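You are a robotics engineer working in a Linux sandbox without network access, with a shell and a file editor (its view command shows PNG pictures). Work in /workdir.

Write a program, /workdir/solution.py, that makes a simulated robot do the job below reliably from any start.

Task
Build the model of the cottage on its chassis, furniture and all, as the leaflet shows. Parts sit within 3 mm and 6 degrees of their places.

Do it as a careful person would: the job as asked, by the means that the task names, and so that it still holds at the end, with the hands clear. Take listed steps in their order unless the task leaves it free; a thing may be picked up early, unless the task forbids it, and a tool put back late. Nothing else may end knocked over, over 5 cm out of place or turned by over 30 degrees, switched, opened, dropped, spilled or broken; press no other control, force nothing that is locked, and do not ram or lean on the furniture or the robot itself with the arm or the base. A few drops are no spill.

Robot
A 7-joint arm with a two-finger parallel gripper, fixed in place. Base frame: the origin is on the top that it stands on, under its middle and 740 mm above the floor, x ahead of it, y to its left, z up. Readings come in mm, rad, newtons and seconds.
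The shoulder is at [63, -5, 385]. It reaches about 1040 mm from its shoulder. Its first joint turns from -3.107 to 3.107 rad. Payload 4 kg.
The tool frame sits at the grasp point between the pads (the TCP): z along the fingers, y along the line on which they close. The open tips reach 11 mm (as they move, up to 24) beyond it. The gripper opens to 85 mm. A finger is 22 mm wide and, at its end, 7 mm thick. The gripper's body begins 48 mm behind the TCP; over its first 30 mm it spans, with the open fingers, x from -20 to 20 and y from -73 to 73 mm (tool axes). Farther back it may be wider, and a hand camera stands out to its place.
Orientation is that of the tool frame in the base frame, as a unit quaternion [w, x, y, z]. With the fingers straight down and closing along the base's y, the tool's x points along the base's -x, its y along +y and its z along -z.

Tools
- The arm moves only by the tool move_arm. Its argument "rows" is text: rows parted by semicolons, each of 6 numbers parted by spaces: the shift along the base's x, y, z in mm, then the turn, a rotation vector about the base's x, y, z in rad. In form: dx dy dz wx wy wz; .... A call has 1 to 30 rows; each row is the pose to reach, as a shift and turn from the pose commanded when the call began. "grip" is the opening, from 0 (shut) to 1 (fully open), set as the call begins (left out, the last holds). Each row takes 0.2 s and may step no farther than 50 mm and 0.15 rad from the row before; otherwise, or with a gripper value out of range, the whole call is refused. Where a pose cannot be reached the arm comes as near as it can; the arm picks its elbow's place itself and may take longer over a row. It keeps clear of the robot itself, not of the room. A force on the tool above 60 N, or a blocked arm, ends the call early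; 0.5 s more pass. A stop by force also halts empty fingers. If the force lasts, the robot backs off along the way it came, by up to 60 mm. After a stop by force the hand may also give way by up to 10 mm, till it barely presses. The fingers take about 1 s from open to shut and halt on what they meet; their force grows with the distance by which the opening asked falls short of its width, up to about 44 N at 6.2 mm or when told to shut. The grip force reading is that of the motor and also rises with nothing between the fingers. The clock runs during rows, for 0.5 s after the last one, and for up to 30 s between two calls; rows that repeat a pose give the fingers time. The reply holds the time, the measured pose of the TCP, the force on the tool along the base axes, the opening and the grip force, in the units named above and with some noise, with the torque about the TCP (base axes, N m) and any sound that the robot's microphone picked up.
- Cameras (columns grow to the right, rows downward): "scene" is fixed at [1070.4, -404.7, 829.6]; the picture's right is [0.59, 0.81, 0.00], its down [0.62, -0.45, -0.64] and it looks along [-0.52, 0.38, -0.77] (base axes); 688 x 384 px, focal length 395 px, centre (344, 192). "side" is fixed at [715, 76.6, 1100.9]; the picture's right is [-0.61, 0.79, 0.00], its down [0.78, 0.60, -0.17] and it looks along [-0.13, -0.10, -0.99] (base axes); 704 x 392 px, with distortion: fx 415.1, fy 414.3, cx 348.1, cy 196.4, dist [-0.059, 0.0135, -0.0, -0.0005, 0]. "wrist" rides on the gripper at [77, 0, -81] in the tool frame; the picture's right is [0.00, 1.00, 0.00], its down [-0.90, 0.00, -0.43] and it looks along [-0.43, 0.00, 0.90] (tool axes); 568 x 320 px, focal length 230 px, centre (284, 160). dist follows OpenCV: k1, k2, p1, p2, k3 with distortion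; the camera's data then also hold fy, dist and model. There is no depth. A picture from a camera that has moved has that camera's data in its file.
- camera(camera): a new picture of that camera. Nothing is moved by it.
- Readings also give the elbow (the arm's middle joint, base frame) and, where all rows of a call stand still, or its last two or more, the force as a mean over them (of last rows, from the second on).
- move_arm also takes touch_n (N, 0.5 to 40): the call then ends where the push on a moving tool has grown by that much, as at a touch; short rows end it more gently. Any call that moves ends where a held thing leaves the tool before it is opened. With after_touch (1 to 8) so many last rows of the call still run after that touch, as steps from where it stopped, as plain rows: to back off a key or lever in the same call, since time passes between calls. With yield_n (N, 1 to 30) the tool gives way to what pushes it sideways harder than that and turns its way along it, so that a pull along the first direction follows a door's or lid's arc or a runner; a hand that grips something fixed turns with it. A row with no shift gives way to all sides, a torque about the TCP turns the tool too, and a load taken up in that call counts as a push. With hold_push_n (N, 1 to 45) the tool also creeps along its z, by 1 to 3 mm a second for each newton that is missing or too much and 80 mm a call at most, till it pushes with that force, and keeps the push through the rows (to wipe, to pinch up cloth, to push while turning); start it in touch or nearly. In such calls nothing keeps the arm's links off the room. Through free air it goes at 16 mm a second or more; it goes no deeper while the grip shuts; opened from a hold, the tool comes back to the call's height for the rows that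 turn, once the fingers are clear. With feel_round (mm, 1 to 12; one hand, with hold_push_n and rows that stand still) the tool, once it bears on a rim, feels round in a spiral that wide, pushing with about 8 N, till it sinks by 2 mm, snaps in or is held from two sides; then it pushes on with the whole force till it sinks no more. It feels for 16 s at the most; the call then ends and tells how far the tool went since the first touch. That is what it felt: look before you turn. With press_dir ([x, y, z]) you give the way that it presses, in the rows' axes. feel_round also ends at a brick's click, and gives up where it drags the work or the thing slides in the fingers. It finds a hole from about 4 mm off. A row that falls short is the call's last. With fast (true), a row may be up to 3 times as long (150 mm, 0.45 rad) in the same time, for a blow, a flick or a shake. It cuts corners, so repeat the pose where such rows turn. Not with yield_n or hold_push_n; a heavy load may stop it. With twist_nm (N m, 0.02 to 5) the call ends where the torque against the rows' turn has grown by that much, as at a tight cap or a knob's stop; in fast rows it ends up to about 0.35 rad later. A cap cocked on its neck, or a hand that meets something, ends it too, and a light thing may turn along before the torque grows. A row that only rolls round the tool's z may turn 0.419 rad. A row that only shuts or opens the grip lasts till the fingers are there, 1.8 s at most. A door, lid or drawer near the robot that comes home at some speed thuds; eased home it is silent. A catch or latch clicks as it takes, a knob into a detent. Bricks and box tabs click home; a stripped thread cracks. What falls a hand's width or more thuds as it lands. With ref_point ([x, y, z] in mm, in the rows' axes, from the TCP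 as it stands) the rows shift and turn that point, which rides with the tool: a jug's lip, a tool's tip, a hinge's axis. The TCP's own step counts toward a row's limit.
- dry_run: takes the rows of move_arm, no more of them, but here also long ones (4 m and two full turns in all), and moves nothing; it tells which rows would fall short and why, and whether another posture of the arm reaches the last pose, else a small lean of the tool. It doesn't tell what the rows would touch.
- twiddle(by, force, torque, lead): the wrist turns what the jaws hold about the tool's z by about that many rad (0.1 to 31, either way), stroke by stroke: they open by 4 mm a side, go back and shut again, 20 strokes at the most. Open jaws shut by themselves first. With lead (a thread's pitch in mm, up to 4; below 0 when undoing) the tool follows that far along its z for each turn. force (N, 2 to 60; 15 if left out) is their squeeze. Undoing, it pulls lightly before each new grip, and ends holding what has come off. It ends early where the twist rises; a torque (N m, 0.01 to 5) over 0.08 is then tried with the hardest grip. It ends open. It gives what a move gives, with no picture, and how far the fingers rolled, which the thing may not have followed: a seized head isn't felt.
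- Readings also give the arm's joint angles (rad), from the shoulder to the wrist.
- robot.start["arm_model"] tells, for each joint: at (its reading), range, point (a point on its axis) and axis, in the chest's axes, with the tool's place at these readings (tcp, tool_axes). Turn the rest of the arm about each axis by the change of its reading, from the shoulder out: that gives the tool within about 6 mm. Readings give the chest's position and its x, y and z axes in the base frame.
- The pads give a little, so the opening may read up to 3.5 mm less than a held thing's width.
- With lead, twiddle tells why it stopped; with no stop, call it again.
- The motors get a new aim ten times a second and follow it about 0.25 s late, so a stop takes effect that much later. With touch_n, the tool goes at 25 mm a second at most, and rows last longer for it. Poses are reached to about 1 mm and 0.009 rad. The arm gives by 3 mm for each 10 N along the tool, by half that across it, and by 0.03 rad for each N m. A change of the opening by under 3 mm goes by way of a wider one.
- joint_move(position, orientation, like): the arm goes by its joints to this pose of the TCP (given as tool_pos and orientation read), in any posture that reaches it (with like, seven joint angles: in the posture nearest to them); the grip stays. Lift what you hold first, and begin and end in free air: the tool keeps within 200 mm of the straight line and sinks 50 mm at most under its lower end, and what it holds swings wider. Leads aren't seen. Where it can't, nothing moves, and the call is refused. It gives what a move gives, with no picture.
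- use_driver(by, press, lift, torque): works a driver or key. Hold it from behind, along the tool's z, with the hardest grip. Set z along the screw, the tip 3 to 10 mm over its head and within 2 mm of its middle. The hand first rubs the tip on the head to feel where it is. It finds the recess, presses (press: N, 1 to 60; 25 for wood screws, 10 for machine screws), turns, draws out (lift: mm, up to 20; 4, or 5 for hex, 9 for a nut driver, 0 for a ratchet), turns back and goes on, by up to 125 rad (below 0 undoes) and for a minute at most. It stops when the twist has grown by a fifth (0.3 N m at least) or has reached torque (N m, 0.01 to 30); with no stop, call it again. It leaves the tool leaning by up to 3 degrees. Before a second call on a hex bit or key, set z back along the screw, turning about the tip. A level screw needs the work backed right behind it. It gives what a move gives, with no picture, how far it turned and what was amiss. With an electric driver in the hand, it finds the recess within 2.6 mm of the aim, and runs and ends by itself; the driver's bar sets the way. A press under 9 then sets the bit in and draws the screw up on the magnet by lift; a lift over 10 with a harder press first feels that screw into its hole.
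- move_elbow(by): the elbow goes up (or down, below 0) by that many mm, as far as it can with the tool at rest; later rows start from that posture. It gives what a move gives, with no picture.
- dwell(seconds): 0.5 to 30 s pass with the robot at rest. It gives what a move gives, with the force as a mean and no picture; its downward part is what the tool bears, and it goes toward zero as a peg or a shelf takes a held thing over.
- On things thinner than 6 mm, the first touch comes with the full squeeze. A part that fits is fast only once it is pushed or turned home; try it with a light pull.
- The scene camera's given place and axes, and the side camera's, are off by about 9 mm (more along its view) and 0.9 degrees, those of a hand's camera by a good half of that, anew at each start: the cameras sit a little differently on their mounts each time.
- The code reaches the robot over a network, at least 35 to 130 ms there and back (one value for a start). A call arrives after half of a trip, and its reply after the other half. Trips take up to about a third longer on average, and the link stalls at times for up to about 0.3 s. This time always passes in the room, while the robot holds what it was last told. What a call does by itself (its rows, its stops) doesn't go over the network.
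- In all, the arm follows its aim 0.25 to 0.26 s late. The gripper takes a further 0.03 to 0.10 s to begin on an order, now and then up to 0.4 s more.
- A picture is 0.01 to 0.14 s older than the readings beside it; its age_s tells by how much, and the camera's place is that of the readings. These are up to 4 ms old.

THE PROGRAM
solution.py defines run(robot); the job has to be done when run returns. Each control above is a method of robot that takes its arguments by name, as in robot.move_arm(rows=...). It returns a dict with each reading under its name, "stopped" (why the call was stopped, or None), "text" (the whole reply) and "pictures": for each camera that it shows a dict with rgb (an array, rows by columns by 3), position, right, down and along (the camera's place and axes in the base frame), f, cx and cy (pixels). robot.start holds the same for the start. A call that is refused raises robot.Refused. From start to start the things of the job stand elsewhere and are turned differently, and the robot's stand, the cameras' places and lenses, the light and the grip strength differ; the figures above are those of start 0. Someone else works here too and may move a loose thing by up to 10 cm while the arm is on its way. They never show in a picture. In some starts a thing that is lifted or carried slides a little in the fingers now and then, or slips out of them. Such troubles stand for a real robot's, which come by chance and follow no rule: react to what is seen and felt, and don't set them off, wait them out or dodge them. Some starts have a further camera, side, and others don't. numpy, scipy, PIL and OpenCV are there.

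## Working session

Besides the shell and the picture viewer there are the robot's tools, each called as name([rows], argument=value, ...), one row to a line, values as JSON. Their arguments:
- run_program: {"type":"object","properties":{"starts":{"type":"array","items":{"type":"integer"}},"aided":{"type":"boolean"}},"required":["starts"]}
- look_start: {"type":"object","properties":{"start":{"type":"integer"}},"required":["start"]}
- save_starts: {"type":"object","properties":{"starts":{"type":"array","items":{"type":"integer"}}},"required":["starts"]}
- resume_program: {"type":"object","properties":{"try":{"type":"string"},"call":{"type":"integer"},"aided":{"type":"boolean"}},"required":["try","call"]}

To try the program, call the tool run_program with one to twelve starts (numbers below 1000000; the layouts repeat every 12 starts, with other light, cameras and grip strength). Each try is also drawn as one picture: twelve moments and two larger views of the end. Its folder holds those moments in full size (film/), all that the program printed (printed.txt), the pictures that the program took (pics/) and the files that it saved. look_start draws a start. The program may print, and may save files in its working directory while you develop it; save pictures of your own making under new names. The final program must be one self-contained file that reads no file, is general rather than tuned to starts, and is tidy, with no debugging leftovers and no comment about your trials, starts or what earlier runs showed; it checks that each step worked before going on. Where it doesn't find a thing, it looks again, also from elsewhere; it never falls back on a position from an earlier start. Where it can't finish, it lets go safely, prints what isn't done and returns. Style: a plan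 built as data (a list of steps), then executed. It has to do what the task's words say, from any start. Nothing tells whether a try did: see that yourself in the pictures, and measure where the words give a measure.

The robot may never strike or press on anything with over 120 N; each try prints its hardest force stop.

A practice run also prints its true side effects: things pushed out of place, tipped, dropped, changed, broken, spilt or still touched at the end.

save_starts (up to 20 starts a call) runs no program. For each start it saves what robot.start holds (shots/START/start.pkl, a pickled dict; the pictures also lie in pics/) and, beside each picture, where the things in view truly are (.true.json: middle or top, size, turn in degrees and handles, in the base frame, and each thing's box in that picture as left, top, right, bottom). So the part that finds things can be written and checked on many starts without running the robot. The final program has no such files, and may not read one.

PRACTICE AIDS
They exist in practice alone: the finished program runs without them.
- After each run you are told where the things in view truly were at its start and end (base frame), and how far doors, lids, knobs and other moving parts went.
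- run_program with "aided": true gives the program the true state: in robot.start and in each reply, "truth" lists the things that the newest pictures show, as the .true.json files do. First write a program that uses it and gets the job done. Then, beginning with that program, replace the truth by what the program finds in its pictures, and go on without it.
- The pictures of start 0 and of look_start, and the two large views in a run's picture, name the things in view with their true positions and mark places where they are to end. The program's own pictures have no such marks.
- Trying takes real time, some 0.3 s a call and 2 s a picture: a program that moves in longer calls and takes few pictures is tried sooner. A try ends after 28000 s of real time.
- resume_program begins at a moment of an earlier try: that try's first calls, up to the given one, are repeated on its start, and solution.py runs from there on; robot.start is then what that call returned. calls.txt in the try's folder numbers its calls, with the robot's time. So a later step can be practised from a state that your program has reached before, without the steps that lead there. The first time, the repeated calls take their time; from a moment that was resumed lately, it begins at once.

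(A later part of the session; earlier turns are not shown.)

```bash
cd /workdir && cat src/s4_vision.py src/s5_search.py
```

```text
# ---------------------------------------------------------------- pictures

def camera_pose(picture):
    axes = np.array([picture["right"], picture["down"], picture["along"]], float).T
    return pose(picture["position"], Rotation.from_matrix(axes).as_matrix())


class Lens:
    """What all pictures of one camera share: how it sits on its mount, and its colour cast."""

    def __init__(self, mount):
        self.mount = mount
        self.cast = np.zeros(3)


class View:
    """A picture with the pose of what carried the camera, and the parts of the robot that were in front of it."""

    def __init__(self, picture, lens, carrier, cover):
        self.lens, self.carrier, self.covers = lens, carrier, []
        self.focal, self.centre = picture["f"], np.array([picture["cx"], picture["cy"]], float)
        self.light = ((np.asarray(picture["rgb"]) / 255.0) ** 2.2).astype(np.float32)
        self.size = np.array(self.light.shape[1::-1])
        self.free = np.ones(self.light.shape[:2], np.uint8)
        self.cover(cover)

    def cover(self, body):
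        self.covers.append(body)
        self.blot(self.free, body)

    @property
    def pose(self):
        return self.carrier @ self.lens.mount

    @property
    def eye(self):
        return self.pose[:3, 3]

    def all_rays(self):
        grid = np.stack(np.meshgrid(*[np.arange(n) + 0.5 for n in self.size]), -1)
        return np.float32(self.rays(grid.reshape(-1, 2)).reshape(*self.free.shape, 3))

    def edge_planes(self):
        """For each pixel: the normal of the plane through the eye and the edge there, and that edge's strength."""
        smooth = cv2.GaussianBlur(np.log(self.light + 0.02), (0, 0), 0.7)
        gx, gy = cv2.Sobel(smooth, -1, 1, 0) / 8, cv2.Sobel(smooth, -1, 0, 1) / 8
        channel = (gx ** 2 + gy ** 2).argmax(2)[..., None]
        gx, gy = [np.take_along_axis(g, channel, 2)[..., 0] for g in (gx, gy)]
        x, y = np.meshgrid(*[(np.arange(n) + 0.5 - c) / self.focal for n, c in zip(self.size, self.centre)])
        power = gx ** 2 + gy ** 2
        return np.float32(unit(np.dstack([gx, gy, -gx * x - gy * y]) @ self.pose[:3, :3].T)), power / (power + 0.07 ** 2)

    def grain(self):
        """For each pixel: the doubled direction of a level edge there, as long as it is strong, and the sharpness."""
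        normals, strength = self.edge_planes()
        steepness = (-self.all_rays()[..., 2]).clip(0)
        return (np.complex64((unit(normals[..., :2]) @ (1, 1j)) ** 2 * strength),
                np.float32((steepness * self.focal / self.eye[2]) ** 2))

    def warp(self, image, plane, cell, size):
        """An image of this view's pixels, as it falls on a grid of cells in the x-y plane of a pose."""
        lens = np.array([[self.focal, 0, self.centre[0] - 0.5], [0, self.focal, self.centre[1] - 0.5], [0, 0, 1]])
        to_picture = lens @ (inverse(self.pose) @ plane)[:3, [0, 1, 3]] * (cell, cell, 1)
        return cv2.warpPerspective(image, to_picture, size, flags=cv2.INTER_LINEAR | cv2.WARP_INVERSE_MAP)

    def pixels(self, points):
        q = apply(inverse(self.pose), points)
        return q[..., :2] / np.maximum(q[..., 2:], 1.0) * self.focal + self.centre

    def rays(self, uv):
        return unit(np.c_[(uv - self.centre) / self.focal, np.ones(len(uv))]) @ self.pose[:3, :3].T

    def blot(self, mask, body):
        """Clear the pixels of a mask that a body takes up, and a few around them."""
        for solid in body.shape.solids:
            outline = cv2.convexHull(self.pixels(apply(body.pose, solid.corners)).clip(-9e3, 9e3).astype(np.int32))
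            cv2.fillConvexPoly(mask, outline, 0)
            cv2.polylines(mask, [outline], True, 0, 4)

    def inside(self, uv, margin=5):
        return ((uv > margin) & (uv < self.size - margin)).all(-1)

    def shows(self, points):
        uv = self.pixels(points)
        return self.inside(uv) & (lookup(self.free, uv) > 0)


def lookup(image, uv):
    u, v = [np.clip(uv[..., i], 0, image.shape[1 - i] - 1).astype(np.intp) for i in (0, 1)]
    return image[v, u]


@dataclass
class Edges:
    """Points on a shape's edges and where one view shows them, measured across the edge."""
    points: np.ndarray
    found: np.ndarray
    across: np.ndarray
    weight: np.ndarray


def find_edges(view, body, radius, others=()):
    shape, T = body.shape, body.pose
    picked, before, after = shape.clear_edges(body.local(view.eye), view.focal)
    points, tangents = apply(T, shape.points[picked]), shape.tangents[picked] @ T[:3, :3].T
    uv = view.pixels(points)
    along = view.pixels(points + tangents * shape.spacing / 2) - uv
    keep = view.inside(uv, radius + 3) & (np.linalg.norm(along, axis=1) > 0.6)
    side = np.cross(points - view.eye, tangents) * 2.5 / view.focal
    for other, sign in itertools.product([*view.covers, *others], (1, -1)):
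        keep[keep] = ~other.hides(view.eye, (points + sign * side)[keep])
    brighter = ((before == "hole").astype(int) - (after == "hole"))[keep]
    points, uv, along = shape.points[picked][keep], uv[keep], along[keep]
    across = unit(np.c_[-along[:, 1], along[:, 0]])
    if not len(points):
        return Edges(points, uv, across, np.zeros(0))
    offsets = np.arange(-radius - 1.5, radius + 1.51, 0.25)
    grid = uv[:, None] + offsets[:, None] * across[:, None] - 0.5
    profile = np.mean([cv2.remap(view.light, (grid + share * along[:, None]).astype(np.float32), None, cv2.INTER_LINEAR)
                       for share in (-0.7, -0.35, 0, 0.35, 0.7)], axis=0)
    change, offsets = profile[:, 6:] - profile[:, :-6], offsets[3:-3]
    step = np.linalg.norm(change, axis=2) * (change.sum(2) * brighter[:, None] >= 0)
    contrast = step / (np.linalg.norm(profile[:, 6:] + profile[:, :-6], axis=2) / 2 + 0.02)
    peak = np.zeros(step.shape, bool)
    peak[:, 1:-1] = (step[:, 1:-1] >= step[:, 2:]) & (step[:, 1:-1] > step[:, :-2])
    contrast = np.minimum(contrast, 0.6) * peak
    rows, best = np.arange(len(step)), (contrast * np.exp(-0.8 * (offsets / radius) ** 2)).argmax(1)
    crest = np.clip(step - 0.7 * step[rows, best, None], 0, None) * (np.abs(offsets - offsets[best, None]) < 1.1)
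    offset = crest @ offsets / (crest.sum(1) + 1e-9)
    return Edges(points, uv + offset[:, None] * across, across, np.clip((contrast[rows, best] - 0.08) / 0.25, 0, 1))


def misfit(view, edges, T, frame):
    """Pixel errors of the edges, and their rates for a nudge of the body (in a frame) and of the camera."""
    camera = view.pose
    points = apply(T, edges.points)
    q = apply(inverse(camera), points)
    error = ((view.pixels(points) - edges.found) * edges.across).sum(1)
    rate = np.c_[edges.across, -(edges.across * q[:, :2]).sum(1) / q[:, 2]] * view.focal / q[:, 2:]
    turned = rate @ camera[:3, :3].T @ frame[:3, :3]
    return error, np.c_[turned, np.cross(apply(inverse(frame), points), turned)], -np.c_[rate, np.cross(q, rate)]


def robust(error, edges, scale):
    return edges.weight ** 2 / (1 + (error / scale) ** 2) ** 2


ON_TABLE = (10, 10, 0, 0, 0, 10)


@dataclass
class Fit:
    """A fitted pose, the share of the expected edges that were found there, and how many were expected."""
    pose: np.ndarray
    share: float
    count: int


def fit(views, body, others=(), slack=ON_TABLE, frame=None, radii=(4, 2.5, 1.5)):
    """Move a body onto its edges in the views; slack is how far (mm, degrees) it may be off along a frame's axes."""
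    frame = body.pose if frame is None else frame
    spread = np.r_[slack[:3], np.radians(slack[3:])]
    T, moved = body.pose, np.zeros(6)
    for radius in radii:
        edges = [find_edges(view, Body(body.shape, T), radius, others) for view in views]
        for scale in (radius, radius / 2, radius / 3, radius / 3):
            normal, pull = np.eye(6), -moved
            for view, seen in zip(views, edges):
                error, rates, _ = misfit(view, seen, T, frame)
                weighted = (rates * spread).T * robust(error, seen, scale)
                normal, pull = normal + weighted @ (rates * spread), pull - weighted @ error
            moved = moved + np.linalg.solve(normal, pull)
            T = frame @ nudge(moved * spread) @ inverse(frame) @ body.pose
    hits = np.concatenate([seen.weight * np.exp(-(misfit(view, seen, T, frame)[0] / 0.8) ** 2)
                           for view, seen in zip(views, edges)])
    return Fit(T, hits.sum() / (len(hits) + 5), len(hits))


def calibrate(views, shape, guesses):
    """Fit the camera's mount together with the pose of a body on the table, from a guess of it for each view."""
    lens, T = views[0].lens, flat(*guesses[0][:2, 3], 0, yaw_of(guesses[0]))
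    spread = np.r_[100, 100, 0, 0, 0, 1, 10, 10, 10, 0.02, 0.02, 0.02]
    for radius in (2.5, 2.5, 1.5, 1.5):
        edges = [find_edges(view, Body(shape, guess), radius) for view, guess in zip(views, guesses)]
        for scale in (50, 10, 2, 1, 0.5, 0.5):
            normal, pull = np.eye(12), np.zeros(12)
            for view, seen in zip(views, edges):
                error, *rates = misfit(view, seen, T, T)
                rates = np.hstack(rates) * spread
                weighted = rates.T * robust(error, seen, scale)
                normal, pull = normal + weighted @ rates, pull - weighted @ error
            change = np.linalg.solve(normal, pull) * spread
            T, lens.mount = T @ nudge(change[:6]), lens.mount @ nudge(change[6:])
        guesses = [T] * len(views)
    return fit(views, Body(shape, T), radii=(1.5,))

# ---------------------------------------------------------------- finding things by their paints and outlines

# Middle and spread of each paint in (warmth, greenness, brightness): logarithms, relative to the deck's wood.
PAINTS = {
    "table": ((-1.15, -0.10, -0.70), (0.15, 0.08, 0.42)),
    "wood": ((-0.02, 0.01, -0.50), (0.18, 0.08, 1.10)),
    "gravel": ((-0.55, -0.02, -0.50), (0.22, 0.08, 0.90)),
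    "hole": ((-0.50, -0.10, -3.40), (1.20, 0.40, 1.30)),
    "white": ((-0.97, -0.08, 0.20), (0.18, 0.08, 0.75)),
    "counter": ((0.05, 0.03, -1.70), (0.35, 0.10, 0.60)),
    "blue": ((-2.70, -0.14, -0.90), (0.50, 0.18, 0.80)),
    "brown": ((0.60, -0.05, -1.50), (0.35, 0.10, 1.10)),
    "orange": ((1.30, 0.09, -1.30), (0.40, 0.13, 1.10)),
    "tile": ((-0.24, -0.29, -2.00), (0.35, 0.10, 0.95)),
    "stone": ((-0.83, -0.07, -1.60), (0.28, 0.08, 0.85)),
    "dark": ((-1.10, -0.13, -2.80), (0.35, 0.12, 1.20)),
    "green": ((-0.65, 0.38, -2.00), (0.40, 0.22, 1.00)),
    "lime": ((-0.92, 0.36, -0.55), (0.22, 0.12, 0.80)),
    "beige": ((-0.38, 0.00, -0.10), (0.18, 0.08, 0.80)),
    "cream": ((-0.45, -0.01, -0.20), (0.24, 0.08, 0.85)),
}


def tones(light):
    red, green, blue = np.moveaxis(np.log(light + 0.003), -1, 0)
    return np.stack([red - blue, green - (red + blue) / 2, green], -1)


def balance(views, chassis):
    """Set a camera's colour cast from the bare deck of the porch."""
    points = apply(chassis, lattice(30, 10) * (0.5, 1, 0) + (125, 0, DECK))
    seen = [lookup(view.light, view.pixels(points[view.shows(points)])) for view in views]
    views[0].lens.cast = np.median(tones(np.vstack(seen)), axis=0)


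def lattice(reach, step, axes=np.eye(3)[:2]):
    ticks = np.arange(-reach, reach + 1e-6, step)
    return np.array(list(itertools.product(ticks, ticks))) @ axes


class Canvas:
    """A view as evidence for one shape, without the pixels that other bodies take up."""

    def __init__(self, view, shape, others=()):
        self.view = view
        self.names = sorted(set(shape.paints) & set(PAINTS))
        self.layer_of = np.array([self.names.index(paint) if paint in self.names else -1 for paint in shape.paints])
        self.free = view.free.copy()
        for body in others:
            view.blot(self.free, body)
        self.free[[0, -1]] = self.free[:, [0, -1]] = 0

    def layers(self):
        """For each paint, how much more a pixel is like it than like the table; last, how unlike all of them."""
        tone = tones(self.view.light) - np.float32(self.view.lens.cast)
        table, *likes = [np.exp(-0.5 * (((tone - middle) / spread) ** 2).sum(-1))
                         for middle, spread in np.float32([PAINTS[name] for name in ["table", *self.names]])]
        inner = [2 * like / (like + table + 0.15) - 1 for like in likes]
        return np.stack([*inner, -np.max(inner, axis=0)], -1)

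    def shows(self, points):
        return lookup(self.free, self.view.pixels(points))

    def judge(self, body):
        """The evidence of the paints on the body and just around it, and the share of it that this view shows."""
        view = self.view
        corners = view.pixels(apply(body.pose, body.shape.corners))
        low, high = corners.min(0).clip(-50, view.size), corners.max(0).clip(0, view.size + 50)
        step = max(np.sqrt(np.prod(high - low) / 400), 1.0)
        grid = np.stack(np.meshgrid(*[np.arange(a - 2.5 * step, b + 2.5 * step, step) for a, b in zip(low, high)]), -1)
        uv = grid.reshape(-1, 2)
        rays = view.rays(uv)
        depth, face = body.shape.cast(body.local(view.eye), rays @ body.pose[:3, :3])
        layer = self.layer_of[face]
        hit = (face >= 0).reshape(grid.shape[:2]).astype(np.uint8)
        rim = (cv2.dilate(hit, np.ones((5, 5), np.uint8)) > hit).ravel()
        layer[rim], depth[rim] = len(self.names), np.linalg.norm(body.middle - view.eye)
        keep = layer >= 0
        weight = np.bincount(layer[keep])[layer[keep]] ** -0.25
        weight *= self.shows(view.eye + rays[keep] * depth[keep, None]) / max(weight.sum(), 1e-9)
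        return lookup(self.layers, uv[keep])[np.arange(len(weight)), layer[keep]] @ weight, weight.sum()


def agreement(canvases, body):
    """How well the paints agree with a body (-1 to 1), and how many times over the views show it."""
    evidence, shown = np.sum([canvas.judge(body) for canvas in canvases] + [(0, 0)], axis=0)
    return evidence / (shown + 0.3), shown


@dataclass
class Area:
    """A rectangle of the table: ranges along the x and y of a pose."""
    frame: np.ndarray
    xs: tuple
    ys: tuple

    def points(self, step, z):
        return apply(self.frame, [(x, y, z) for x in np.arange(*self.xs, step) for y in np.arange(*self.ys, step)])


def around(point, reach):
    return Area(flat(*point[:2]), (-reach, reach), (-reach, reach))


def grain_at_levels(canvases, frame, size, cell, levels):
    """The views' mean edge directions on level planes, in the cells of a grid that starts at the frame."""
    total = np.zeros((len(levels), size[1], size[0], 3), np.float32)
    for canvas in canvases:
        view = canvas.view
        grain, sharpness = view.grain
        turned = grain * np.complex64(np.exp(-2j * np.radians(yaw_of(frame))))
        layers = np.dstack([turned.real, turned.imag, np.ones_like(sharpness)]) * (sharpness * canvas.free)[..., None]
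        layers = cv2.GaussianBlur(layers, (0, 0), max(0.4 * cell * view.focal / view.eye[2], 0.7))
        for plan, z in zip(total, levels):
            plan += view.warp(layers, raised(frame, z), cell, size)
    return np.complex64((total[..., 0] + 1j * total[..., 1]) / (total[..., 2] + 0.1 * np.percentile(total[0, ..., 2], 90) + 1e-6))


def outlines(canvases, shape, rest, area, symmetry, count):
    """The poses in an area where the edges that a resting shape shows from above best follow those in the views."""
    rest = pose(-apply(rest, shape.middle) * (1, 1, 0)) @ rest
    picked = shape.clear_edges(apply(inverse(rest), (0, 0, 1e5)), 2e5)[0]
    points, tangents = apply(rest, shape.points[picked]), shape.tangents[picked] @ rest[:3, :3].T
    heading = unit(tangents[:, :2]) @ (1, 1j)
    lengthwise = (np.abs(heading.real) > np.abs(heading.imag)).astype(int)
    doubled = -heading ** 2 / np.bincount(lengthwise)[lengthwise] / 2
    radius = np.hypot(points[:, 0], points[:, 1]).max()
    cell = 1.5 + radius / 30
    tier = np.unique(np.round(points[:, 2] / cell / 1.5), return_inverse=True)[1]
    levels = np.bincount(tier, points[:, 2]) / np.bincount(tier)
    half = int(radius / cell) + 1
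    frame = area.frame @ pose((area.xs[0] - half * cell, area.ys[0] - half * cell, 0))
    across, down = [int((b - a) / cell) + 1 for a, b in (area.xs, area.ys)]
    size = tuple(fft.next_fast_len(n + 2 * half) for n in (across, down))
    spectra = fft.fft2(grain_at_levels(canvases, frame, size, cell, levels))
    yaws = np.linspace(0, 360 / symmetry, int(4.5 * radius / cell / symmetry) + 1, endpoint=False)
    scores = []
    for yaw in yaws:
        cells = np.round(points @ about("z", yaw)[:2].T / cell)
        in_x, in_y = [np.exp(np.complex64(2j * np.pi * np.outer(at, fft.fftfreq(n)))) for at, n in zip(cells.T, size)]
        in_x *= np.conj(doubled * np.exp(2j * np.radians(yaw)))[:, None]
        product = sum(spectrum * (in_y[tier == k].T @ in_x[tier == k]) for k, spectrum in enumerate(spectra))
        scores.append(fft.ifft2(product).real[half:half + down, half:half + across])
    scores = np.array(scores)
    spread = np.array([cv2.dilate(score, np.ones((5, 5), np.uint8)) for score in scores])
    peaks = np.argwhere(scores == functools.reduce(np.maximum, (np.roll(spread, by, 0) for by in range(-2, 3))))
    peaks = peaks[np.argsort(-scores[tuple(peaks.T)], kind="stable")[:count]]
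    return [(scores[k, j, i], frame @ flat((i + half) * cell, (j + half) * cell, 0, yaws[k]) @ rest) for k, j, i in peaks]


@dataclass
class Find:
    """A pose with how well the paints and the edges agree there."""
    pose: np.ndarray
    paints: float
    edges: float

    @property
    def score(self):
        return self.paints + self.edges


def best_views(canvases, body, count, spread=2):
    def cost(canvas):
        return np.linalg.norm(canvas.view.eye - body.middle) / (canvas.shows(body.cloud[::5]).mean() + 1e-3)
    ranked = sorted(canvases, key=cost)
    return [canvas for canvas in ranked[:count] if cost(canvas) < spread * cost(ranked[0])]


def settle(canvases, body, others, slack=ON_TABLE, enough=0.7):
    """Fit a roughly placed body to its edges, and rate the result; less, if it is not shown enough times over."""
    fitted = fit([canvas.view for canvas in canvases], body, others, slack, pose(body.middle), (5, 2.5, 1.5))
    paints, shown = agreement(canvases, Body(body.shape, fitted.pose))
    return Find(fitted.pose, paints, fitted.share * min(shown / enough, 1))


def search(views, shape, area, others=(), symmetry=1):
    """The best matches for a shape that stands upright on the table somewhere in the area."""
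    canvases = [Canvas(view, shape, others) for view in views]
    rough = []
    for score, T in outlines(canvases, shape, np.eye(4), area, symmetry, 30):
        body = Body(shape, T)
        if all(body.clearance(other) > -6 for other in others):
            near = best_views(canvases, body, 3)
            rough.append((2 * score + agreement(near, body)[0], near, body))
    finds = [settle(near, body, others) for _, near, body in sorted(rough, key=lambda item: -item[0])[:5]]
    return sorted(finds, key=lambda find: -find.score)


def match_print(view, poses, shifts):
    """Of these poses and shifts of the leaflet, how well its print correlates with the view at best, and where."""
    x, y = [grid.ravel() for grid in np.meshgrid(np.arange(-204, 205, 12.0), np.arange(6, 295, 12.0))]
    model = -sum(dark * np.exp(-(((x - u) / a) ** 2 + ((y - v) / b) ** 2) ** 2) for u, v, a, b, dark in BLOTS)
    brightness = cv2.GaussianBlur(np.log(view.light[..., 1] + 0.01), (0, 0), 1.5)
    results = []
    for T in poses:
        uv = view.pixels(apply(T @ PAGE, np.c_[x, y, 0 * x]) + shifts[:, None])
        shown = view.inside(uv) & (lookup(view.free, uv) > 0)
        seen, meant = [unit((values - (values * shown).sum(1, keepdims=True) / (shown.sum(1, keepdims=True) + 1e-6)) * shown)
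                       for values in (lookup(brightness, uv), model)]
        scores = (seen * meant).sum(1) * np.minimum(shown.mean(1) / 0.7, 1)
        results.append((scores.max(), shifted(T, shifts[scores.argmax()])))
    return max(results, key=lambda result: result[0])
```

```bash
cd /workdir && cat src/s5b_fallen.py src/s6_arm.py
```

```text
# ---------------------------------------------------------------- finding a part that may lie any way up

LOOSE = (5, 5, 5, 8, 8, 8)
QUARTER_TURNS = Rotation.create_group("O").as_matrix()


def products(v, twice=1):
    """The six products of the components of vectors; with twice=2, as they count in a quadratic form."""
    return np.float32(np.concatenate([v * v, twice * v * np.roll(v, 1, -1)], -1))


class DeepCanvas(Canvas):
    """A view as evidence for a shape that may lie on the other bodies, or in front of them."""

    def __init__(self, view, shape, others):
        super().__init__(view, shape)
        rays, faces = view.all_rays(), np.zeros(self.free.shape, np.float32)
        self.depth = np.full(self.free.shape, 1e4, np.float32)
        for n, body in enumerate(others):
            mask = np.ones_like(self.free)
            view.blot(mask, body)
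            at = np.nonzero(mask == 0)
            depth, face = body.shape.cast(body.local(view.eye), rays[at] @ body.pose[:3, :3])
            faces[at] = np.where(depth < self.depth[at], 1000 * n + face + 1, faces[at])
            self.depth[at] = np.minimum(depth, self.depth[at])
        self.foreseen = cv2.morphologyEx(faces, cv2.MORPH_GRADIENT, np.ones((3, 3), np.uint8)) > 0

    def shows(self, points):
        ahead = np.linalg.norm(points - self.view.eye, axis=1) < lookup(self.depth, self.view.pixels(points)) + 3
        return super().shows(points) * ahead

    def new_edges(self, blur):
        """For each pixel a quadratic form of a direction, 1 along an edge and -1 across it, and a weight; edges count
        where no other body explains them, and most beside the shape's paints."""
        normals, strength = self.view.edge_planes()
        painted = cv2.dilate(cv2.blur(-self.layers[..., -1], (3, 3)), np.ones((7, 7), np.uint8))
        strength *= ~self.foreseen * np.interp(painted, (-0.9, 0), (0.3, 1))
        weight = np.float32(self.free * np.where(self.foreseen, 0.3, 1))[..., None]
        forms = (products(np.cross(self.view.all_rays(), normals)) - products(normals)) * np.float32(strength)[..., None]
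        return cv2.GaussianBlur(np.dstack([forms * weight, weight]), (0, 0), blur)


class EdgeField:
    """A block of space in cells, each with how well the views agree on an edge through it, for any direction."""

    def __init__(self, canvases, shape, others, spot, reach):
        self.shape, self.cell = shape, 1.5 + shape.radius / 45
        self.origin = np.r_[spot[:2] - reach, -2 * self.cell]
        count, levels = int(2 * reach / self.cell), int((180 + shape.radius / 4) / self.cell)
        self.places = np.float32(np.indices((levels, count, count))[::-1].transpose(1, 2, 3, 0) * self.cell + self.origin)
        total = np.zeros((levels, count, count, 7), np.float32)
        for canvas in canvases:
            view = canvas.view
            edges = canvas.new_edges(max(0.4 * self.cell * view.focal / np.linalg.norm(view.eye - spot * (1, 1, 0)), 0.6))
            for layer, places in zip(total[:int((view.eye[2] - 60) / self.cell)], self.places):
                found, depth = [view.warp(image, pose(places[0, 0]), self.cell, (count, count)) for image in (edges, canvas.depth)]
                layer += found * (np.linalg.norm(places - np.float32(view.eye), axis=-1) < depth + 3)[..., None]
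        self.forms = total[..., :6] / (total[..., 6:] + 0.8) * (total[..., 6:] / 2 - 0.4).clip(0, 1)
        self.room = np.min([self.places[..., 2], *[body.distance(self.places.reshape(-1, 3)).reshape(total.shape[:3])
                                                   for body in others]], axis=0)
        self.forms[self.room < -self.cell] = (-0.5, -0.5, -0.5, 0, 0, 0)
        outer = np.flatnonzero(shape.distance(shape.points) > -0.1)
        picks = outer[np.linspace(0, len(outer) - 1, 70).astype(int)]
        self.points, self.tangents = np.float32(shape.points[picks] - shape.middle), np.float32(shape.tangents[picks])

    def along(self, points, tangents):
        """The mean evidence for sets of points with edges through them in these directions."""
        cells = ((points - np.float32(self.origin)) / self.cell + 0.5).astype(np.intp)
        index = np.ravel_multi_index(np.moveaxis(cells, -1, 0)[::-1], self.room.shape, mode="clip")
        return np.einsum("...k,...k", self.forms.reshape(-1, 6)[index], products(tangents, 2)).mean(-1)

    def rate(self, middles, turns):
        turns = np.float32(turns).swapaxes(-1, -2)
        return self.along(np.float32(middles)[..., None, :] + self.points @ turns, self.tangents @ turns)

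    def lines(self, count):
        """Points and directions of the clearest edges that run through free space."""
        strength = np.linalg.norm(self.forms, axis=-1) * (self.room > 2) * (self.room < min(2 * self.shape.radius, 85))
        peaks = np.flatnonzero(strength >= ndimage.maximum_filter(strength, 5).clip(1e-6))
        points = self.places.reshape(-1, 3)[peaks[np.argsort(-strength.ravel()[peaks])[:25 * count]]]
        k = np.arange(900) + 0.5
        ways = np.c_[np.sqrt(1 - (k / 900) ** 2)[:, None] * np.c_[np.cos(2.4 * k), np.sin(2.4 * k)], k / 900]
        steps = np.float32(np.linspace(-1, 1, 11)[:, None] * (3 + self.shape.radius / 3) * ways[:, None])
        scores = np.array([self.along(point + steps, ways[:, None]) for point in points])
        best, found = scores.max(1), []
        for _ in range(count):
            point, way = points[best.argmax()], ways[scores[best.argmax()].argmax()]
            found.append((point, way))
            best[np.linalg.norm(np.cross(points - point, way), axis=1) < 1.5 * self.cell] -= 0.08
            best[np.linalg.norm(points - point, axis=1) < self.shape.radius] -= 0.02
            best[(points == point).all(1)] = -np.inf
        return found

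    def guesses(self):
        """Middles and turns that lay one of the shape's edges on one of the clearest lines, the best for each line."""
        def onto(way):
            return Rotation.align_vectors([way], [(0, 0, 1)])[0].as_matrix()
        rolls = np.array([about("z", roll) @ about("x", over) for roll in range(0, 360, 10) for over in (0, 180)])
        rolled = np.array([rolls @ onto(tangent).T for tangent in self.tangents]).reshape(-1, 3, 3)
        anchors = np.einsum("nij,nj->ni", rolled, self.points.repeat(len(rolls), 0))
        for point, way in self.lines(80):
            middles, turns = point - anchors @ onto(way).T, onto(way) @ rolled
            best = np.argsort(-self.rate(middles, turns))[:4]
            yield from zip(middles[best], turns[best])

    def climb(self, guesses):
        """Improve the guesses by small trial steps; gives scores with poses, the best first, without doubles."""
        middles, turns = map(np.array, zip(*guesses))
        each, chance = np.arange(len(middles)), np.random.default_rng(0)
        for size in np.geomspace(2, 0.3, 14) * self.cell:
            steps = chance.normal(size=(30, 6)) * size * (np.arange(30) > 0)[:, None] * (chance.random((30, 6)) < 0.4)
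            middles = middles[:, None] + steps[:, :3] @ turns.swapaxes(1, 2)
            turns = turns[:, None] @ Rotation.from_rotvec(1.5 * steps[:, 3:] / self.shape.radius).as_matrix()
            scores = self.rate(middles, turns)
            best = scores.argmax(1)
            middles, turns = middles[each, best], turns[each, best]
        found = []
        for k in np.argsort(-scores.max(1)):
            T = pose(middles[k], turns[k]) @ pose(-self.shape.middle)
            if not any(np.abs(T - other)[:3].dot((35, 35, 35, 1)).max() < 5 for _, other in found):
                found.append((scores[k].max(), T))
        return found


def borne(body, others, slack):
    """Whether a body could rest there: it cuts into nothing, and what it touches lies all round its middle."""
    contacts = [body.cloud[body.cloud[:, 2] < slack]]
    for other in others:
        if body.clearance(other) < slack:
            contacts += [body.cloud[other.distance(body.cloud) < slack], other.cloud[body.distance(other.cloud) < slack]]
    levers = (np.vstack(contacts) - body.middle) @ np.array([about("z", yaw)[0] for yaw in range(0, 360, 30)]).T
    return levers.max(0, initial=-np.inf).min() > -2 * slack and room([body], others) > -slack


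def search_fallen(views, shape, spot, reach, others):
    """The best matches for a shape that lies within reach of a spot, on the table or on the other bodies."""
    canvases = [DeepCanvas(view, shape, others) for view in views]
    space = EdgeField(canvases, shape, others, spot, reach + shape.radius)

    def settled(guesses, count):
        rough, finds = [], []
        for score, T in space.climb(guesses):
            body = Body(shape, T)
            if borne(body, others, 7):
                near = best_views(canvases, body, 4, 5)
                paints, shown = agreement(near, body)
                rough.append((3 * score + paints + min(shown, 2), near, body))
        for _, near, body in sorted(rough, key=lambda item: -item[0])[:count]:
            find = settle(near, body, others, LOOSE, 1.8)
            finds += [find] * bool(borne(Body(shape, find.pose), others, 3.5))
        return sorted(finds, key=lambda find: -find.score)

    finds = settled(space.guesses(), 12)
    for find in finds[:1]:
        shifts = np.vstack([np.zeros(3), 8 * np.eye(3), -8 * np.eye(3)])
        finds += settled([(middle, find.pose[:3, :3] @ turn) for turn in QUARTER_TURNS
                          for middle in apply(find.pose, shape.middle + shifts)], 16)
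    return sorted(finds, key=lambda find: -find.score)


def laid_flat(views, body, others):
    """A fitted pose set right on the table, if the body all but lies there with a whole face."""
    normals = ConvexHull(body.cloud).equations[:, :3]
    down = normals[normals[:, 2].argmin()]
    T = pose(body.middle, Rotation.align_vectors([(0, 0, -1)], [down])[0].as_matrix()) @ shifted(body.pose, -body.middle)
    laid = Body(body.shape, raised(T, -Body(body.shape, T).bounds[0][2]))
    if down[2] > -0.99 or abs(laid.middle[2] - body.middle[2]) > 2.5:
        return body.pose
    return fit(views, laid, others, frame=pose(laid.middle), radii=(2.5, 1.5)).pose

# ---------------------------------------------------------------- the arm

FULL_OPENING = 85.0
STRETCH = (256.0, 724.0)


def line(A, B, step=40.0, turning=7.5):
    """Poses along the straight way from A to B, without A."""
    mm, degrees = gap(A, B)
    count = int(np.ceil(max(mm / step, degrees / turning, 1)))
    turn = rotvec(B[:3, :3] @ A[:3, :3].T)
    return [pose(A[:3, 3] + (B[:3, 3] - A[:3, 3]) * t, rotation(turn * t) @ A[:3, :3])
            for t in np.arange(1, count + 1) / count]


def through(*poses, step=40.0):
    return [T for A, B in zip(poses, poses[1:]) if max(gap(A, B)) > 1e-3 for T in line(A, B, step)]


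class Arm:
    """The arm with its hand and camera; aim is the pose last commanded, held a body in the tool frame, and lost the
    pose at which a part last left the fingers."""

    def __init__(self, robot):
        self.robot, self.reply = robot, robot.start
        self.aim, self.exact = self.now, False
        self.held, self.held_width, self.lost = None, 0.0, None
        self.lens, self.out_of_bounds = Lens(MOUNT), []
        model = robot.start["arm_model"]
        joints = np.array(model["point"]) + robot.start["chest position"]
        self.shoulder = np.r_[joints[0, :2], joints[1, 2]]
        self.hand = np.linalg.norm(np.subtract(model["tcp"], model["point"][5]))
        self.upper, self.fore = [np.linalg.norm(joints[i + 2] - joints[i]) for i in (1, 3)]

    @property
    def now(self):
        w, x, y, z = self.reply["orientation"]
        return pose(self.reply["tool_pos"], Rotation.from_quat([x, y, z, w]).as_matrix())

    @property
    def opening(self):
        return float(self.reply["grip_width"])

    def polar(self, T):
        """A tool pose as the wrist's bearing and radius, the TCP's height, the lean (two angles) and the roll."""
        wrist = T[:3, 3] - self.hand * T[:3, 2] - self.shoulder
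        bearing = np.degrees(np.arctan2(wrist[1], wrist[0]))
        R = about("z", -bearing) @ T[:3, :3]
        lean = unit(np.cross([0, 0, -1], R[:, 2])) * np.arccos(np.clip(-R[2, 2], -1, 1))
        roll = wrap(180 + yaw_of(rotation(-lean) @ R @ DOWN))
        return np.array([bearing, np.hypot(*wrist[:2]), T[2, 3], lean[0], lean[1], roll])

    def unpolar(self, values):
        """The tool pose for such values, drawn in or pushed out to where the wrist can be."""
        bearing, radius, height, lean_x, lean_y, roll = values
        R = about("z", bearing) @ rotation([lean_x, lean_y, 0]) @ about("z", roll - 180) @ DOWN
        level = height - self.hand * R[2, 2] - self.shoulder[2]
        radius = np.clip(radius, *np.sqrt(np.maximum(np.square(STRETCH) - level ** 2, 150 ** 2)))
        return at_height(pose(self.shoulder + about("z", bearing)[:, 0] * radius + self.hand * R[:, 2], R), height)

    def reaches(self, T):
        """Whether the stretch of the arm and the place and bend of the wrist stay inside their bounds."""
        wrist = T[:3, 3] - self.hand * T[:3, 2] - self.shoulder
        stretch, radius = np.linalg.norm(wrist), np.hypot(*wrist[:2])
        if not STRETCH[0] < stretch < STRETCH[1] or any(
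                zone.distance(np.array([wrist + self.shoulder]))[0] < 0 for zone in self.out_of_bounds):
            return False
        rise = np.arctan2(wrist[2], radius) - np.arccos((self.fore ** 2 + stretch ** 2 - self.upper ** 2)
                                                        / (2 * self.fore * stretch))
        forearm = np.r_[np.cos(rise) * wrist[:2] / radius, np.sin(rise)]
        bend = np.degrees(np.arccos(np.clip(forearm @ T[:3, 2], -1, 1)))
        return bend < 110

    def swing(self, A, B, step=40.0):
        """Poses on the way from A to B that goes round the shoulder and keeps the last joint in range."""
        a, b = self.polar(A), self.polar(B)
        fine = [self.unpolar(a + (b - a) * t) for t in np.linspace(0, 1, 11)]
        mm, degrees = np.max([gap(P, Q) for P, Q in zip(fine, fine[1:])], axis=0) * 10
        count = int(np.ceil(max(mm / step, degrees / 7.5, 1)))
        return [self.unpolar(a + (b - a) * t) for t in np.arange(1, count) / count] + [B]

    def lifted(self, T, height):
        return T if T[2, 3] >= height else self.unpolar(self.polar(at_height(T, height)))

    def rows(self, poses):
        steps = [np.r_[T[:3, 3] - self.aim[:3, 3], rotvec(T[:3, :3] @ self.aim[:3, :3].T)] for T in poses]
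        return ";".join(" ".join(f"{value:.5f}" for value in step) for step in steps)

    def note(self, reply):
        self.reply = reply
        if self.held and (abs(self.opening - self.held_width) > 3 or "left the tool" in (reply["stopped"] or "")):
            self.held, self.lost, self.aim, self.exact = None, self.now @ self.held.pose, self.now, False
            raise Trouble("it slipped from the fingers")

    def follow(self, poses, opening=None, **options):
        """Move through the poses; False if the arm stopped early or fell short."""
        if opening is not None:
            options["grip"] = float(np.clip(opening / FULL_OPENING, 0, 1))
        poses = [T for A, B in zip([self.aim, *poses], poses) for T in line(A, B, 48, 8.4)]
        for first in range(0, len(poses), 28):
            batch = poses[first:first + 28]
            self.note(self.robot.move_arm(rows=self.rows(batch), **options))
            short = self.reply["stopped"] or "out of reach" in self.reply["text"]
            if short and not {"touch_n", "feel_round"} & set(options): trace("SHORT", self.reply["text"].split("\n")[-1])  # dev
            if short or "hold_push_n" in options:
                self.aim, self.exact = self.now, False
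                return not short
            self.aim = batch[-1]
        return True

    def go(self, *poses, step=40.0, **options):
        """Move along straight lines and come to rest."""
        return self.follow(through(self.aim, *poses, step=step) + [poses[-1]] * 2, **options)

    def set_fingers(self, opening):
        self.follow([self.aim], opening=opening)

    def settle(self, within=0.8):
        """In free air, go onto the aim by the joints: that ends closer than rows do, also after a move by feel."""
        if not self.exact or gap(self.now, self.aim)[0] > within:
            x, y, z, w = Rotation.from_matrix(self.aim[:3, :3]).as_quat().tolist()
            with contextlib.suppress(self.robot.Refused):
                self.note(self.robot.joint_move(position=self.aim[:3, 3].tolist(), orientation=[w, x, y, z],
                                                like=list(self.reply["joint angles"])))
                self.exact = True

    def look(self):
        picture = self.robot.camera(camera="wrist")["pictures"]["wrist"]
        carrier = pose(self.reply["tool_pos"], camera_pose(picture)[:3, :3] @ MOUNT[:3, :3].T)
        return View(picture, self.lens, carrier, Body(fingers(round(self.opening)), carrier))

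    def look_from_outside(self):
        picture = self.robot.camera(camera="scene")["pictures"]["scene"]
        return View(picture, Lens(camera_pose(picture)), np.eye(4), Body(hand(round(self.opening)), self.now))
```

```bash
cd /workdir && cat src/s7_plans.py; cat dev/rec.py dev/build.py dev/ev.py
```

```text
# ---------------------------------------------------------------- what stands on the table, and ways to take it

HOVER = 70.0
RISES = (15, 25, 35, 45, 60, 80, 105)
WIDEST = 79.0
MOST_LEAN = 70.0


@dataclass(eq=False)
class Thing:
    """Something on the table, with the parts that stand in it (by name, as bodies in its frame)."""
    shape: Shape
    pose: np.ndarray
    symmetry: int = 1
    riders: dict = field(default_factory=dict)

    def rider(self, name):
        return Body(self.riders[name].shape, self.pose @ self.riders[name].pose)

    def pieces(self, *without):
        return [Body(self.shape, self.pose)] + [self.rider(name) for name in self.riders if name not in without]

    def whole(self):
        return Body(joined(self.shape, *self.riders.values()), self.pose)


def within(outline, points):
    """How far points lie inside a convex outline on the table, which is given by the equations of its sides."""
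    return -(points[..., :2] @ outline[:, :2].T + outline[:, 2]).max(-1)


def backed(T, by):
    return shifted(T, -by * T[:3, 2])


def turned(T, degrees, centre):
    """The pose turned round the upright through a point."""
    return flat(*centre[:2], 0, degrees) @ pose((-centre[0], -centre[1], 0)) @ T


def twins(T, symmetry):
    """The poses in which a part looks as it does in this one."""
    return [T @ flat(0, 0, 0, yaw) for yaw in range(0, 360, 360 // symmetry)]


def nearest_twin(T, symmetry, to):
    return min(twins(T, symmetry), key=lambda twin: gap(twin, to)[1])


def lean_of(tool):
    return np.degrees(np.arccos(np.clip(-tool[2, 2], -1, 1)))


@dataclass(eq=False)
class Hold:
    """A way to hold a part: the tool's pose in the part's frame, the width between the pads, how much wider they
    open for it, and the angle by which the closing fingers turn the part where it stands."""
    tool: np.ndarray
    width: float
    cost: float
    spare: float = 16.0
    skew: float = 0.0

    @property
    def wide(self):
        return int(min(self.width + self.spare + abs(self.skew), FULL_OPENING))

    @property
    def loose(self):
        return int(min(self.width + 6, FULL_OPENING))

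    def aligned(self, part):
        return turned(part.pose, self.skew, part.middle) if self.skew else part.pose

    def grasp(self, part):
        return self.aligned(part) @ self.tool

    def centred(self, seen):
        """A part's pose in the tool frame, with only those departures from this hold that the pads allow."""
        off = seen @ self.tool
        return nudge(np.r_[off[:3, 3] * (1, 0, 1), rotvec(off) * (0, 1, 0)]) @ inverse(self.tool)


def tool_axes(axis, flip, lean):
    """The tool's axes in a part's frame, with the pads closing along one of the part's axes."""
    closing = {"x": about("z", 90), "y": np.eye(3), "z": about("x", 90)}[axis]
    return closing @ about("z", flip) @ about("y", lean) @ DOWN


@functools.lru_cache(maxsize=None)
def holds(kind):
    """The holds with which a part can be set into its place."""
    found = []
    for grip, flip, lean in itertools.product(kind.grips, (0, 180), range(-60, 61, 5)):
        R = tool_axes(grip.axis, flip, lean)
        tips = np.array([grip.x, grip.y, grip.tips + 11 * abs(np.sin(np.radians(lean)))]) + 8 * R[:, 2] * (1, 1, 0)
        found += [Hold(twin @ pose(tips - R[:, 2] * tip_reach(grip.width), R), grip.width, grip.cost)
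                  for twin in twins(np.eye(4), 4)[:1 + (kind.symmetry == 4)]]
    return found


def pinches(kind):
    """Points round which the pads may meet opposite faces of a part, each with the axis and the width."""
    yield from ((np.array([grip.x, grip.y, grip.tips + 8]), grip.axis, grip.width) for grip in kind.grips)
    thin = np.ptp(kind.shape.corners[:, 1]) < 7
    for corners in [kind.shape.corners] + [solid.corners for solid in kind.shape.solids] * bool(thin):
        size, middle = np.ptp(corners, axis=0), (corners.min(0) + corners.max(0)) / 2
        ticks = [np.linspace(10 - span / 2, span / 2 - 10, 3 + 2 * (span > 100)) if span > 22 else [0] for span in size]
        for k in np.flatnonzero((size <= WIDEST) & (size > (0 if corners is kind.shape.corners else 25))):
            for shift in itertools.product(*[[0] if i == k else along for i, along in enumerate(ticks)]):
                yield middle + shift, "xyz"[k], size[k]


@functools.lru_cache(maxsize=None)
def odd_holds(kind):
    """Holds from all round, for a part that has fallen over."""
    pad = np.array([(x, 0, z) for x in np.arange(-10, 11, 2.0) for z in np.arange(-23, 0, 2.0)])
    part, found = Body(kind.shape, np.eye(4)), []
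    for (point, axis, width), lean, bite in itertools.product(pinches(kind), range(0, 360, 15), (8, 2, -1, -4, -8)):
        R = tool_axes(axis, 0, lean)
        for aside in (0, 7, -7) if axis == "x" and width > 25 else (0,):
            tips = pose(point + R[:, 2] * bite + R[:, 0] * aside, R)
            tool = backed(tips, tip_reach(width))
            touch = np.all([kind.shape.distance(apply(tips, pad + (0, side * (width / 2 - 2.1), 0))) < 0
                            for side in (1, -1)], axis=0)
            if touch.sum() >= 5 and part.clearance(Body(fingers(int(width) + 5), tool)) > 0.5:
                lever = np.linalg.norm(np.cross(apply(tips, pad[touch].mean(0)) - kind.shape.middle, R[:, 1]))
                cost = 10 + lever / 4 + 150 / touch.sum() + max(width - 72, 0)
                found += [Hold(tool @ flat(0, 0, 0, flip), width, cost, spare=11) for flip in (0, 180)]
    return found


def rests(shape):
    """The poses in which a part can be stood on the table, each with the quarter turns it takes to right it."""
    size = shape.high - shape.low
    for k, degrees in ((0, 0), (0, 90), (0, -90), (1, 90), (1, -90)):
        R = about("xy"[k], degrees)
        corners = (shape.corners - shape.middle) @ R.T
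        feet = corners[corners[:, 2] < corners[:, 2].min() + 0.5, :2]
        if not degrees or min(*feet.max(0), *-feet.min(0)) > 2:
            yield bool(degrees) + bool(degrees and size[k] > WIDEST), pose((0, 0, -corners[:, 2].min()) - R @ shape.middle, R)


@dataclass(eq=False)
class Carry:
    """How a part gets from where it lies to a goal: the hold, the shifts that lift it free, its end pose."""
    hold: Hold
    lift: list
    goal: np.ndarray
    relay: bool = False


class Planner:
    """Finds carries for a part among the other bodies: to one of its goal poses, or first to a stop on the table.
    It keeps away from the misses, tool poses in which the fingers have failed to get hold."""

    def __init__(self, arm, kind, part, goals, bodies, table, misses=()):
        self.arm, self.kind, self.part, self.goals, self.bodies, self.misses = arm, kind, part, goals, bodies, misses
        self.table = table
        self.rests = list(rests(kind.shape))
        for name in ("room_to_take", "room_to_leave", "way_out", "stops", "leads_on"):
            setattr(self, name, functools.lru_cache(maxsize=None)(getattr(self, name)))

    def plan(self):
        return self.direct(self.part, 32) or self.relay() or self.direct(self.part, np.inf)

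    def room_to_take(self, part, hold):
        """The hand's clearance on its way to a hold; 0 where it has too little, or does not reach."""
        grasp, least = hold.grasp(part), np.inf
        missed = any(max(gap(nearest_twin(grasp, 2, miss), miss)) < 12 for miss in self.misses)
        if missed or not (self.arm.reaches(grasp) and self.arm.reaches(backed(grasp, HOVER))):
            return 0
        for by, bodies in ((0, []), (0, [part]), (0, self.bodies), (25, [part, *self.bodies]), (HOVER, self.bodies)):
            least = min(least, room([Body(hand(hold.wide), backed(grasp, by))], bodies))
            if least < 1.8:
                return 0
        return least * (room([Body(hand(int(hold.width)), grasp)], self.bodies) > 0.5)

    def room_to_leave(self, end, hold):
        """The hand's clearance where it lets go of a part and backs off; 0 where it has too little."""
        release, least = end.pose @ hold.tool, np.inf
        if not all(self.arm.reaches(raised(release, rise)) for rise in (0, 45, 90)):
            return 0
        for T in (release, raised(release, 30), backed(release, 30), backed(release, HOVER)):
            least = min(least, room([Body(hand(hold.loose), T)], self.bodies))
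            if least < 1.5:
                return 0
        return least

    def way_out(self, part, hold):
        """The shifts that lead the held part up from among its neighbours, stepping aside where need be, or None."""
        needs = [min(3, part.clearance(body) - 1) for body in self.bodies]
        queue, seen = [(0, [(0, 0, 0)])], set()
        while queue and len(seen) < 150:
            effort, way = heapq.heappop(queue)
            x, y, level = way[-1]
            if way[-1] in seen:
                continue
            seen.add(way[-1])
            moved = Body(part.shape, shifted(hold.aligned(part), (x, y, RISES[level])))
            tool = moved.pose @ hold.tool
            if ((level > 4 or self.arm.reaches(tool)) and room([Body(hand(int(hold.width)), tool)], self.bodies) > 2
                    and all(moved.clearance(body) > (3 if x or y else need) for body, need in zip(self.bodies, needs))):
                if level == len(RISES) - 1:
                    last = next(k for k, place in enumerate(way) if place[:2] == (x, y))
                    return [np.array([x, y, RISES[level]]) for x, y, level in way[:last + 1]]
                heapq.heappush(queue, (effort - 1, way + [(x, y, level + 1)]))
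                for dx, dy in ((15, 0), (-15, 0), (0, 15), (0, -15)) if level <= 4 else ():
                    heapq.heappush(queue, (effort + 1, way + [(x + dx, y + dy, level)]))
        return None

    def strain(self, part, hold, end):
        """What a carry costs for its tight places and for the turning of the wrist; inf where it is not open."""
        least = self.room_to_leave(end, hold)
        least = least and min(least, self.room_to_take(part, hold))
        if not least or self.way_out(part, hold) is None:
            return np.inf
        rolls = np.array([self.arm.polar(T)[5] for T in (self.arm.aim, hold.grasp(part), end.pose @ hold.tool)])
        return (3 * max(6 - least, 0) + 0.2 * np.linalg.norm(self.way_out(part, hold)[-1][:2])
                + 0.004 * np.abs(np.diff(rolls)).sum() + 0.3 * (np.abs(rolls[1:]) - 160).clip(0).sum())

    def offers(self, part, some_holds, ends):
        """Pairs of a hold and an end pose (given with a cost of its own), in order of cost and lean."""
        found = []
        for hold in some_holds:
            first = lean_of(hold.grasp(part))
            for cost, T in ends if first <= MOST_LEAN else ():
                if (last := lean_of(T @ hold.tool)) <= MOST_LEAN:
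                    found.append((cost + hold.cost + 0.2 * (first + last), hold, T))
        return sorted(found, key=lambda offer: offer[0])

    def direct(self, part, limit):
        """The cheapest carry straight to a goal, or None if there is none under the limit."""
        best = None
        for price, hold, _ in self.offers(part, holds(self.kind), [(0, self.goals[0].pose)]):
            for goal in self.goals:
                if price < limit and (cost := price + self.strain(part, hold, goal)) < limit:
                    limit, best = cost, Carry(hold, self.way_out(part, hold), goal.pose)
        return best

    def stops(self, index):
        """The part in one of its rests, on the roomiest spots of the table, turned all ways."""
        shape, spots = self.kind.shape, self.arm.shoulder * (1, 1, 0) + lattice(725, 25)
        inside = within(self.table, spots)
        free = np.min([body.distance(spots + (0, 0, z)) for body in self.bodies for z in (8, 80)], axis=0)
        merit = (np.minimum(free, 80) + np.minimum(inside, 30) - 0.05 * np.linalg.norm(spots - self.part.middle, axis=1)
                 - 0.1 * np.abs(np.linalg.norm((spots - self.arm.shoulder)[:, :2], axis=1) - 520))
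        merit[(inside < 5) | (free < 15)] = -np.inf
        found = []
        for _ in range(8):
            spot = spots[merit.argmax()]
            merit[np.linalg.norm(spots - spot, axis=1) < 55] = -np.inf
            for yaw in range(0, 360, 30):
                stop = Body(shape, flat(*spot[:2], 0, yaw_of(self.goals[0].pose) + yaw) @ self.rests[index][1])
                if within(self.table, stop.cloud).min() > -15 and all(stop.clearance(body) > 12 for body in self.bodies):
                    found.append(stop)
        return found

    def turnings(self, part, below):
        """The holds that can be had on a part, each with a rest under some rank in which it can set the part down."""
        options = [*holds(self.kind), *(odd_holds(self.kind) if part.pose[2, 2] < 0.99 else ())]
        if part.pose[2, 2] > 0.99 and part.bounds[0][2] < 2:
            options += [replace(hold, skew=skew, cost=hold.cost + 0.6 * abs(skew))
                        for hold in options for skew in (12, -12, 24, -24)]
        ends = [(60 * rank, rest) for rank, rest in self.rests if rank < below]
        for _, hold, rest in self.offers(part, options, ends):
            if room([Body(hand(hold.loose), rest @ hold.tool)], []) > 1.5 and self.room_to_take(part, hold):
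                yield hold, next(index for index, (_, T) in enumerate(self.rests) if T is rest)

    def leads_on(self, stop, rank):
        """Whether the part can be brought on from a stop: to a goal, or to a more upright rest."""
        return bool(next(self.turnings(stop, rank), None) if rank else self.direct(stop, 32))

    def relay(self):
        """A carry to the most upright stop on the table that leads on, or None."""
        part, tries = self.part, collections.Counter()
        for hold, index in self.turnings(part, 1 if part.pose[2, 2] > 0.99 else 3):
            tries[index] += 1
            stops = [(self.strain(part, hold, stop), stop) for stop in self.stops(index)] if tries[index] <= 8 else []
            for cost, stop in sorted(stops, key=lambda item: item[0])[:12]:
                if cost < np.inf and self.leads_on(stop, self.rests[index][0]):
                    return Carry(hold, self.way_out(part, hold), stop.pose, relay=True)
        return None

    def stop_for(self, hold):
        """An upright pose on the table for the part that is in the hand, or None."""
        stops = [stop for stop in self.stops(0) if self.room_to_leave(stop, hold) > 3]
        stops.sort(key=lambda stop: len(self.arm.swing(self.arm.aim, stop.pose @ hold.tool)))
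        return next((stop.pose for stop in stops[:24] if self.leads_on(stop, 0)), None)

import pickle, time, os


DROP_CHANCE, MOST_DROPS, SEED = @DROPS@


class Recorder:
    def __init__(self, robot):
        self.robot, self.start, self.Refused = robot, robot.start, robot.Refused
        self.n, self.step = 0, None
        self.fuse, self.drops, self.truth, self.seen = None, 0, [], {}
        self.rng = np.random.default_rng(int(robot.start['pictures']['scene']['rgb'].sum()) + SEED)
        self.file = open('calls.pkl', 'wb')
        pickle.dump(('start', {}, robot.start), self.file)

    def inject(self, kw):
        """Practice only: open the fingers at a random row of a carry."""
        if 'grip' in kw:
            self.fuse = int(self.rng.integers(4, 30)) if kw['grip'] == 0 and self.fresh() and self.rng.random() < DROP_CHANCE * (1 if self.last['grip_width'] < 24 else 0.5) and self.drops < MOST_DROPS else None
            return None
        if self.fuse is None or 'hold_push_n' in kw: return None
        rows = kw['rows'].split(';')
        if self.fuse >= len(rows):
            self.fuse -= len(rows); return None
        k, self.fuse = self.fuse, None
        v = np.array([r.split() for r in rows], float)
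        base = v[k - 1] if k else np.zeros(6)
        width = self.last['grip_width']
        if k: self.move_arm(**{**kw, 'rows': ';'.join(rows[:k])}, plain=1)
        rest = [np.r_[r[:3] - base[:3], rotvec(rotation(r[3:]) @ rotation(base[3:]).T)] for r in v[k:k + 2]]
        self.move_arm(rows=';'.join(' '.join(f'{x:.5f}' for x in r) for r in rest), grip=min((width + 4) / 85, 1), plain=1)
        self.drops += 1
        trace('INJECTED', k)
        return {**self.last, 'stopped': 'the held thing left the tool'}

    def fresh(self):
        new, self.step = self.step != STEP_NOW, STEP_NOW
        return new

    def __getattr__(self, name):
        def call(**kw):
            if name == 'move_arm' and not kw.pop('plain', 0) and (r := self.inject(kw)): return r
            self.n += 1
            r = getattr(self.robot, name)(**kw)
            pickle.dump((name, kw, r), self.file); self.file.flush()
            if 'grip_width' in r: self.last = r
            if r.get('truth'):
                self.truth = r['truth']
                self.seen.update({(t['name'], i if t['name'] == 'porch post' else 0): t for i, t in enumerate(t for t in sorted(self.truth, key=lambda t: t['name'] != 'porch post'))})
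            return r
        return call


TRACE = open('trace.txt', 'w')
REC = STEP_NOW = None


def trace(*a):
    global STEP_NOW
    if a[0] == '=====': STEP_NOW = a[1]
    def f(x):
        if isinstance(x, (float, np.floating)): return f'{x:.2f}'
        if isinstance(x, np.ndarray): return '[' + ' '.join(f'{v:.2f}' for v in x.ravel()) + ']'
        return str(x)
    TRACE.write(f'#{REC.n if REC else 0} ' + ' '.join(f(x) for x in a) + '\n'); TRACE.flush()


def six(A, B):
    """A relative to B, in B's axes: mm and degrees."""
    D = inverse(B) @ A
    return np.r_[D[:3, 3], np.degrees(rotvec(D))]


def truth_off(body, frame):
    """Truth's centre (in the frame's axes), yaw and tilt of the nearest like-sized thing, relative to a body."""
    truth = [t for t in (getattr(REC, 'truth', None) or [])] if REC and 'truth' in REC.__dict__ else []
    size = np.sort(body.shape.high - body.shape.low)
    truth = [t for t in truth if np.abs(np.sort(t['size']) - size).max() < 7]
    if not truth: return '-'
    t = min(truth, key=lambda t: np.linalg.norm(t['centre'] - body.middle))
    return np.r_[(t['centre'] - body.middle) @ frame[:3, :3], (t['yaw'] - yaw_of(body.pose) + 45) % 90 - 45, t['tilt']].round(1)


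def watchdog(minutes):
    import signal

    def stop(*_):
        trace('WATCHDOG')
        print('watchdog'); os._exit(3)
    signal.signal(signal.SIGALRM, stop); signal.alarm(int(minutes * 60))


def keep_state(site, name, spot):
    state = {k: (t.pose, {n: b.pose for n, b in t.riders.items()}) for k, t in site.things.items()}
    with open('states.pkl', 'ab') as f:
        pickle.dump(dict(n=REC.n, lost=site.arm.lost, step=name, spot=spot, things=state, truth=REC.truth, table=site.table), f)


def give_up(site, step):
    trace('GIVEN UP', step.name); print('GIVEN UP', step.name)
    keep_state(site, step.name, None)
    if site.arm.held: raise Trouble('given up with it in the hand')
import sys,glob
final='final' in sys.argv
text=''.join(open(f).read()+'\n' for f in sorted(glob.glob('/workdir/src/s*.py')))
if final: text=''.join(l for l in text.splitlines(True) if not l.rstrip().endswith('# dev'))
else: text+=open('/workdir/dev/rec.py').read().replace('@DROPS@',sys.argv[1] if len(sys.argv)>1 else '0, 0, 0')
text=text.rstrip()+'\n'
compile(text,'solution.py','exec'); open('/workdir/solution.py','w').write(text); print(len(text.splitlines()),'lines')
import sys,re,glob
import numpy as np
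def vecs(l): return [np.array(x.split(),float) for x in re.findall(r'\[([-\d. ]+)\]',l)]
for d in sorted(glob.glob(f'/workdir/runs/{sys.argv[1]}*')):
    print('--',d.split('/')[-1]); step=''; last=None; out=[]
    for l in open(d+'/trace.txt'):
        w=l.split()
        if len(w)<2: continue
        if w[1]=='=====': step=' '.join(w[2:-1]); last=None
        elif w[1]=='hold' and 'true [' in l:
            t=vecs(l)[-1]
            if (np.abs(t[:3]).max()>3 or t[4]>2) and (last is None or np.abs(t-last).max()>1.5): out.append(f'{w[0]} {step} true {t.round(0).astype(int)}'); last=t
        elif w[1]=='sight' and float(l.split('[')[0].split()[-3])<0.4 and int(l.split('[')[0].split()[-2])>=30: out.append(f'{w[0]} {step} lost {" ".join(l.split("[")[0].split()[2:])}')
        elif w[1] in('TROUBLE','SHORT'): out.append(f'{w[0]} {step} '+' '.join(w[2:]).split('chest')[0][:110])
    print('; '.join(out[:int(sys.argv[2])]))
```

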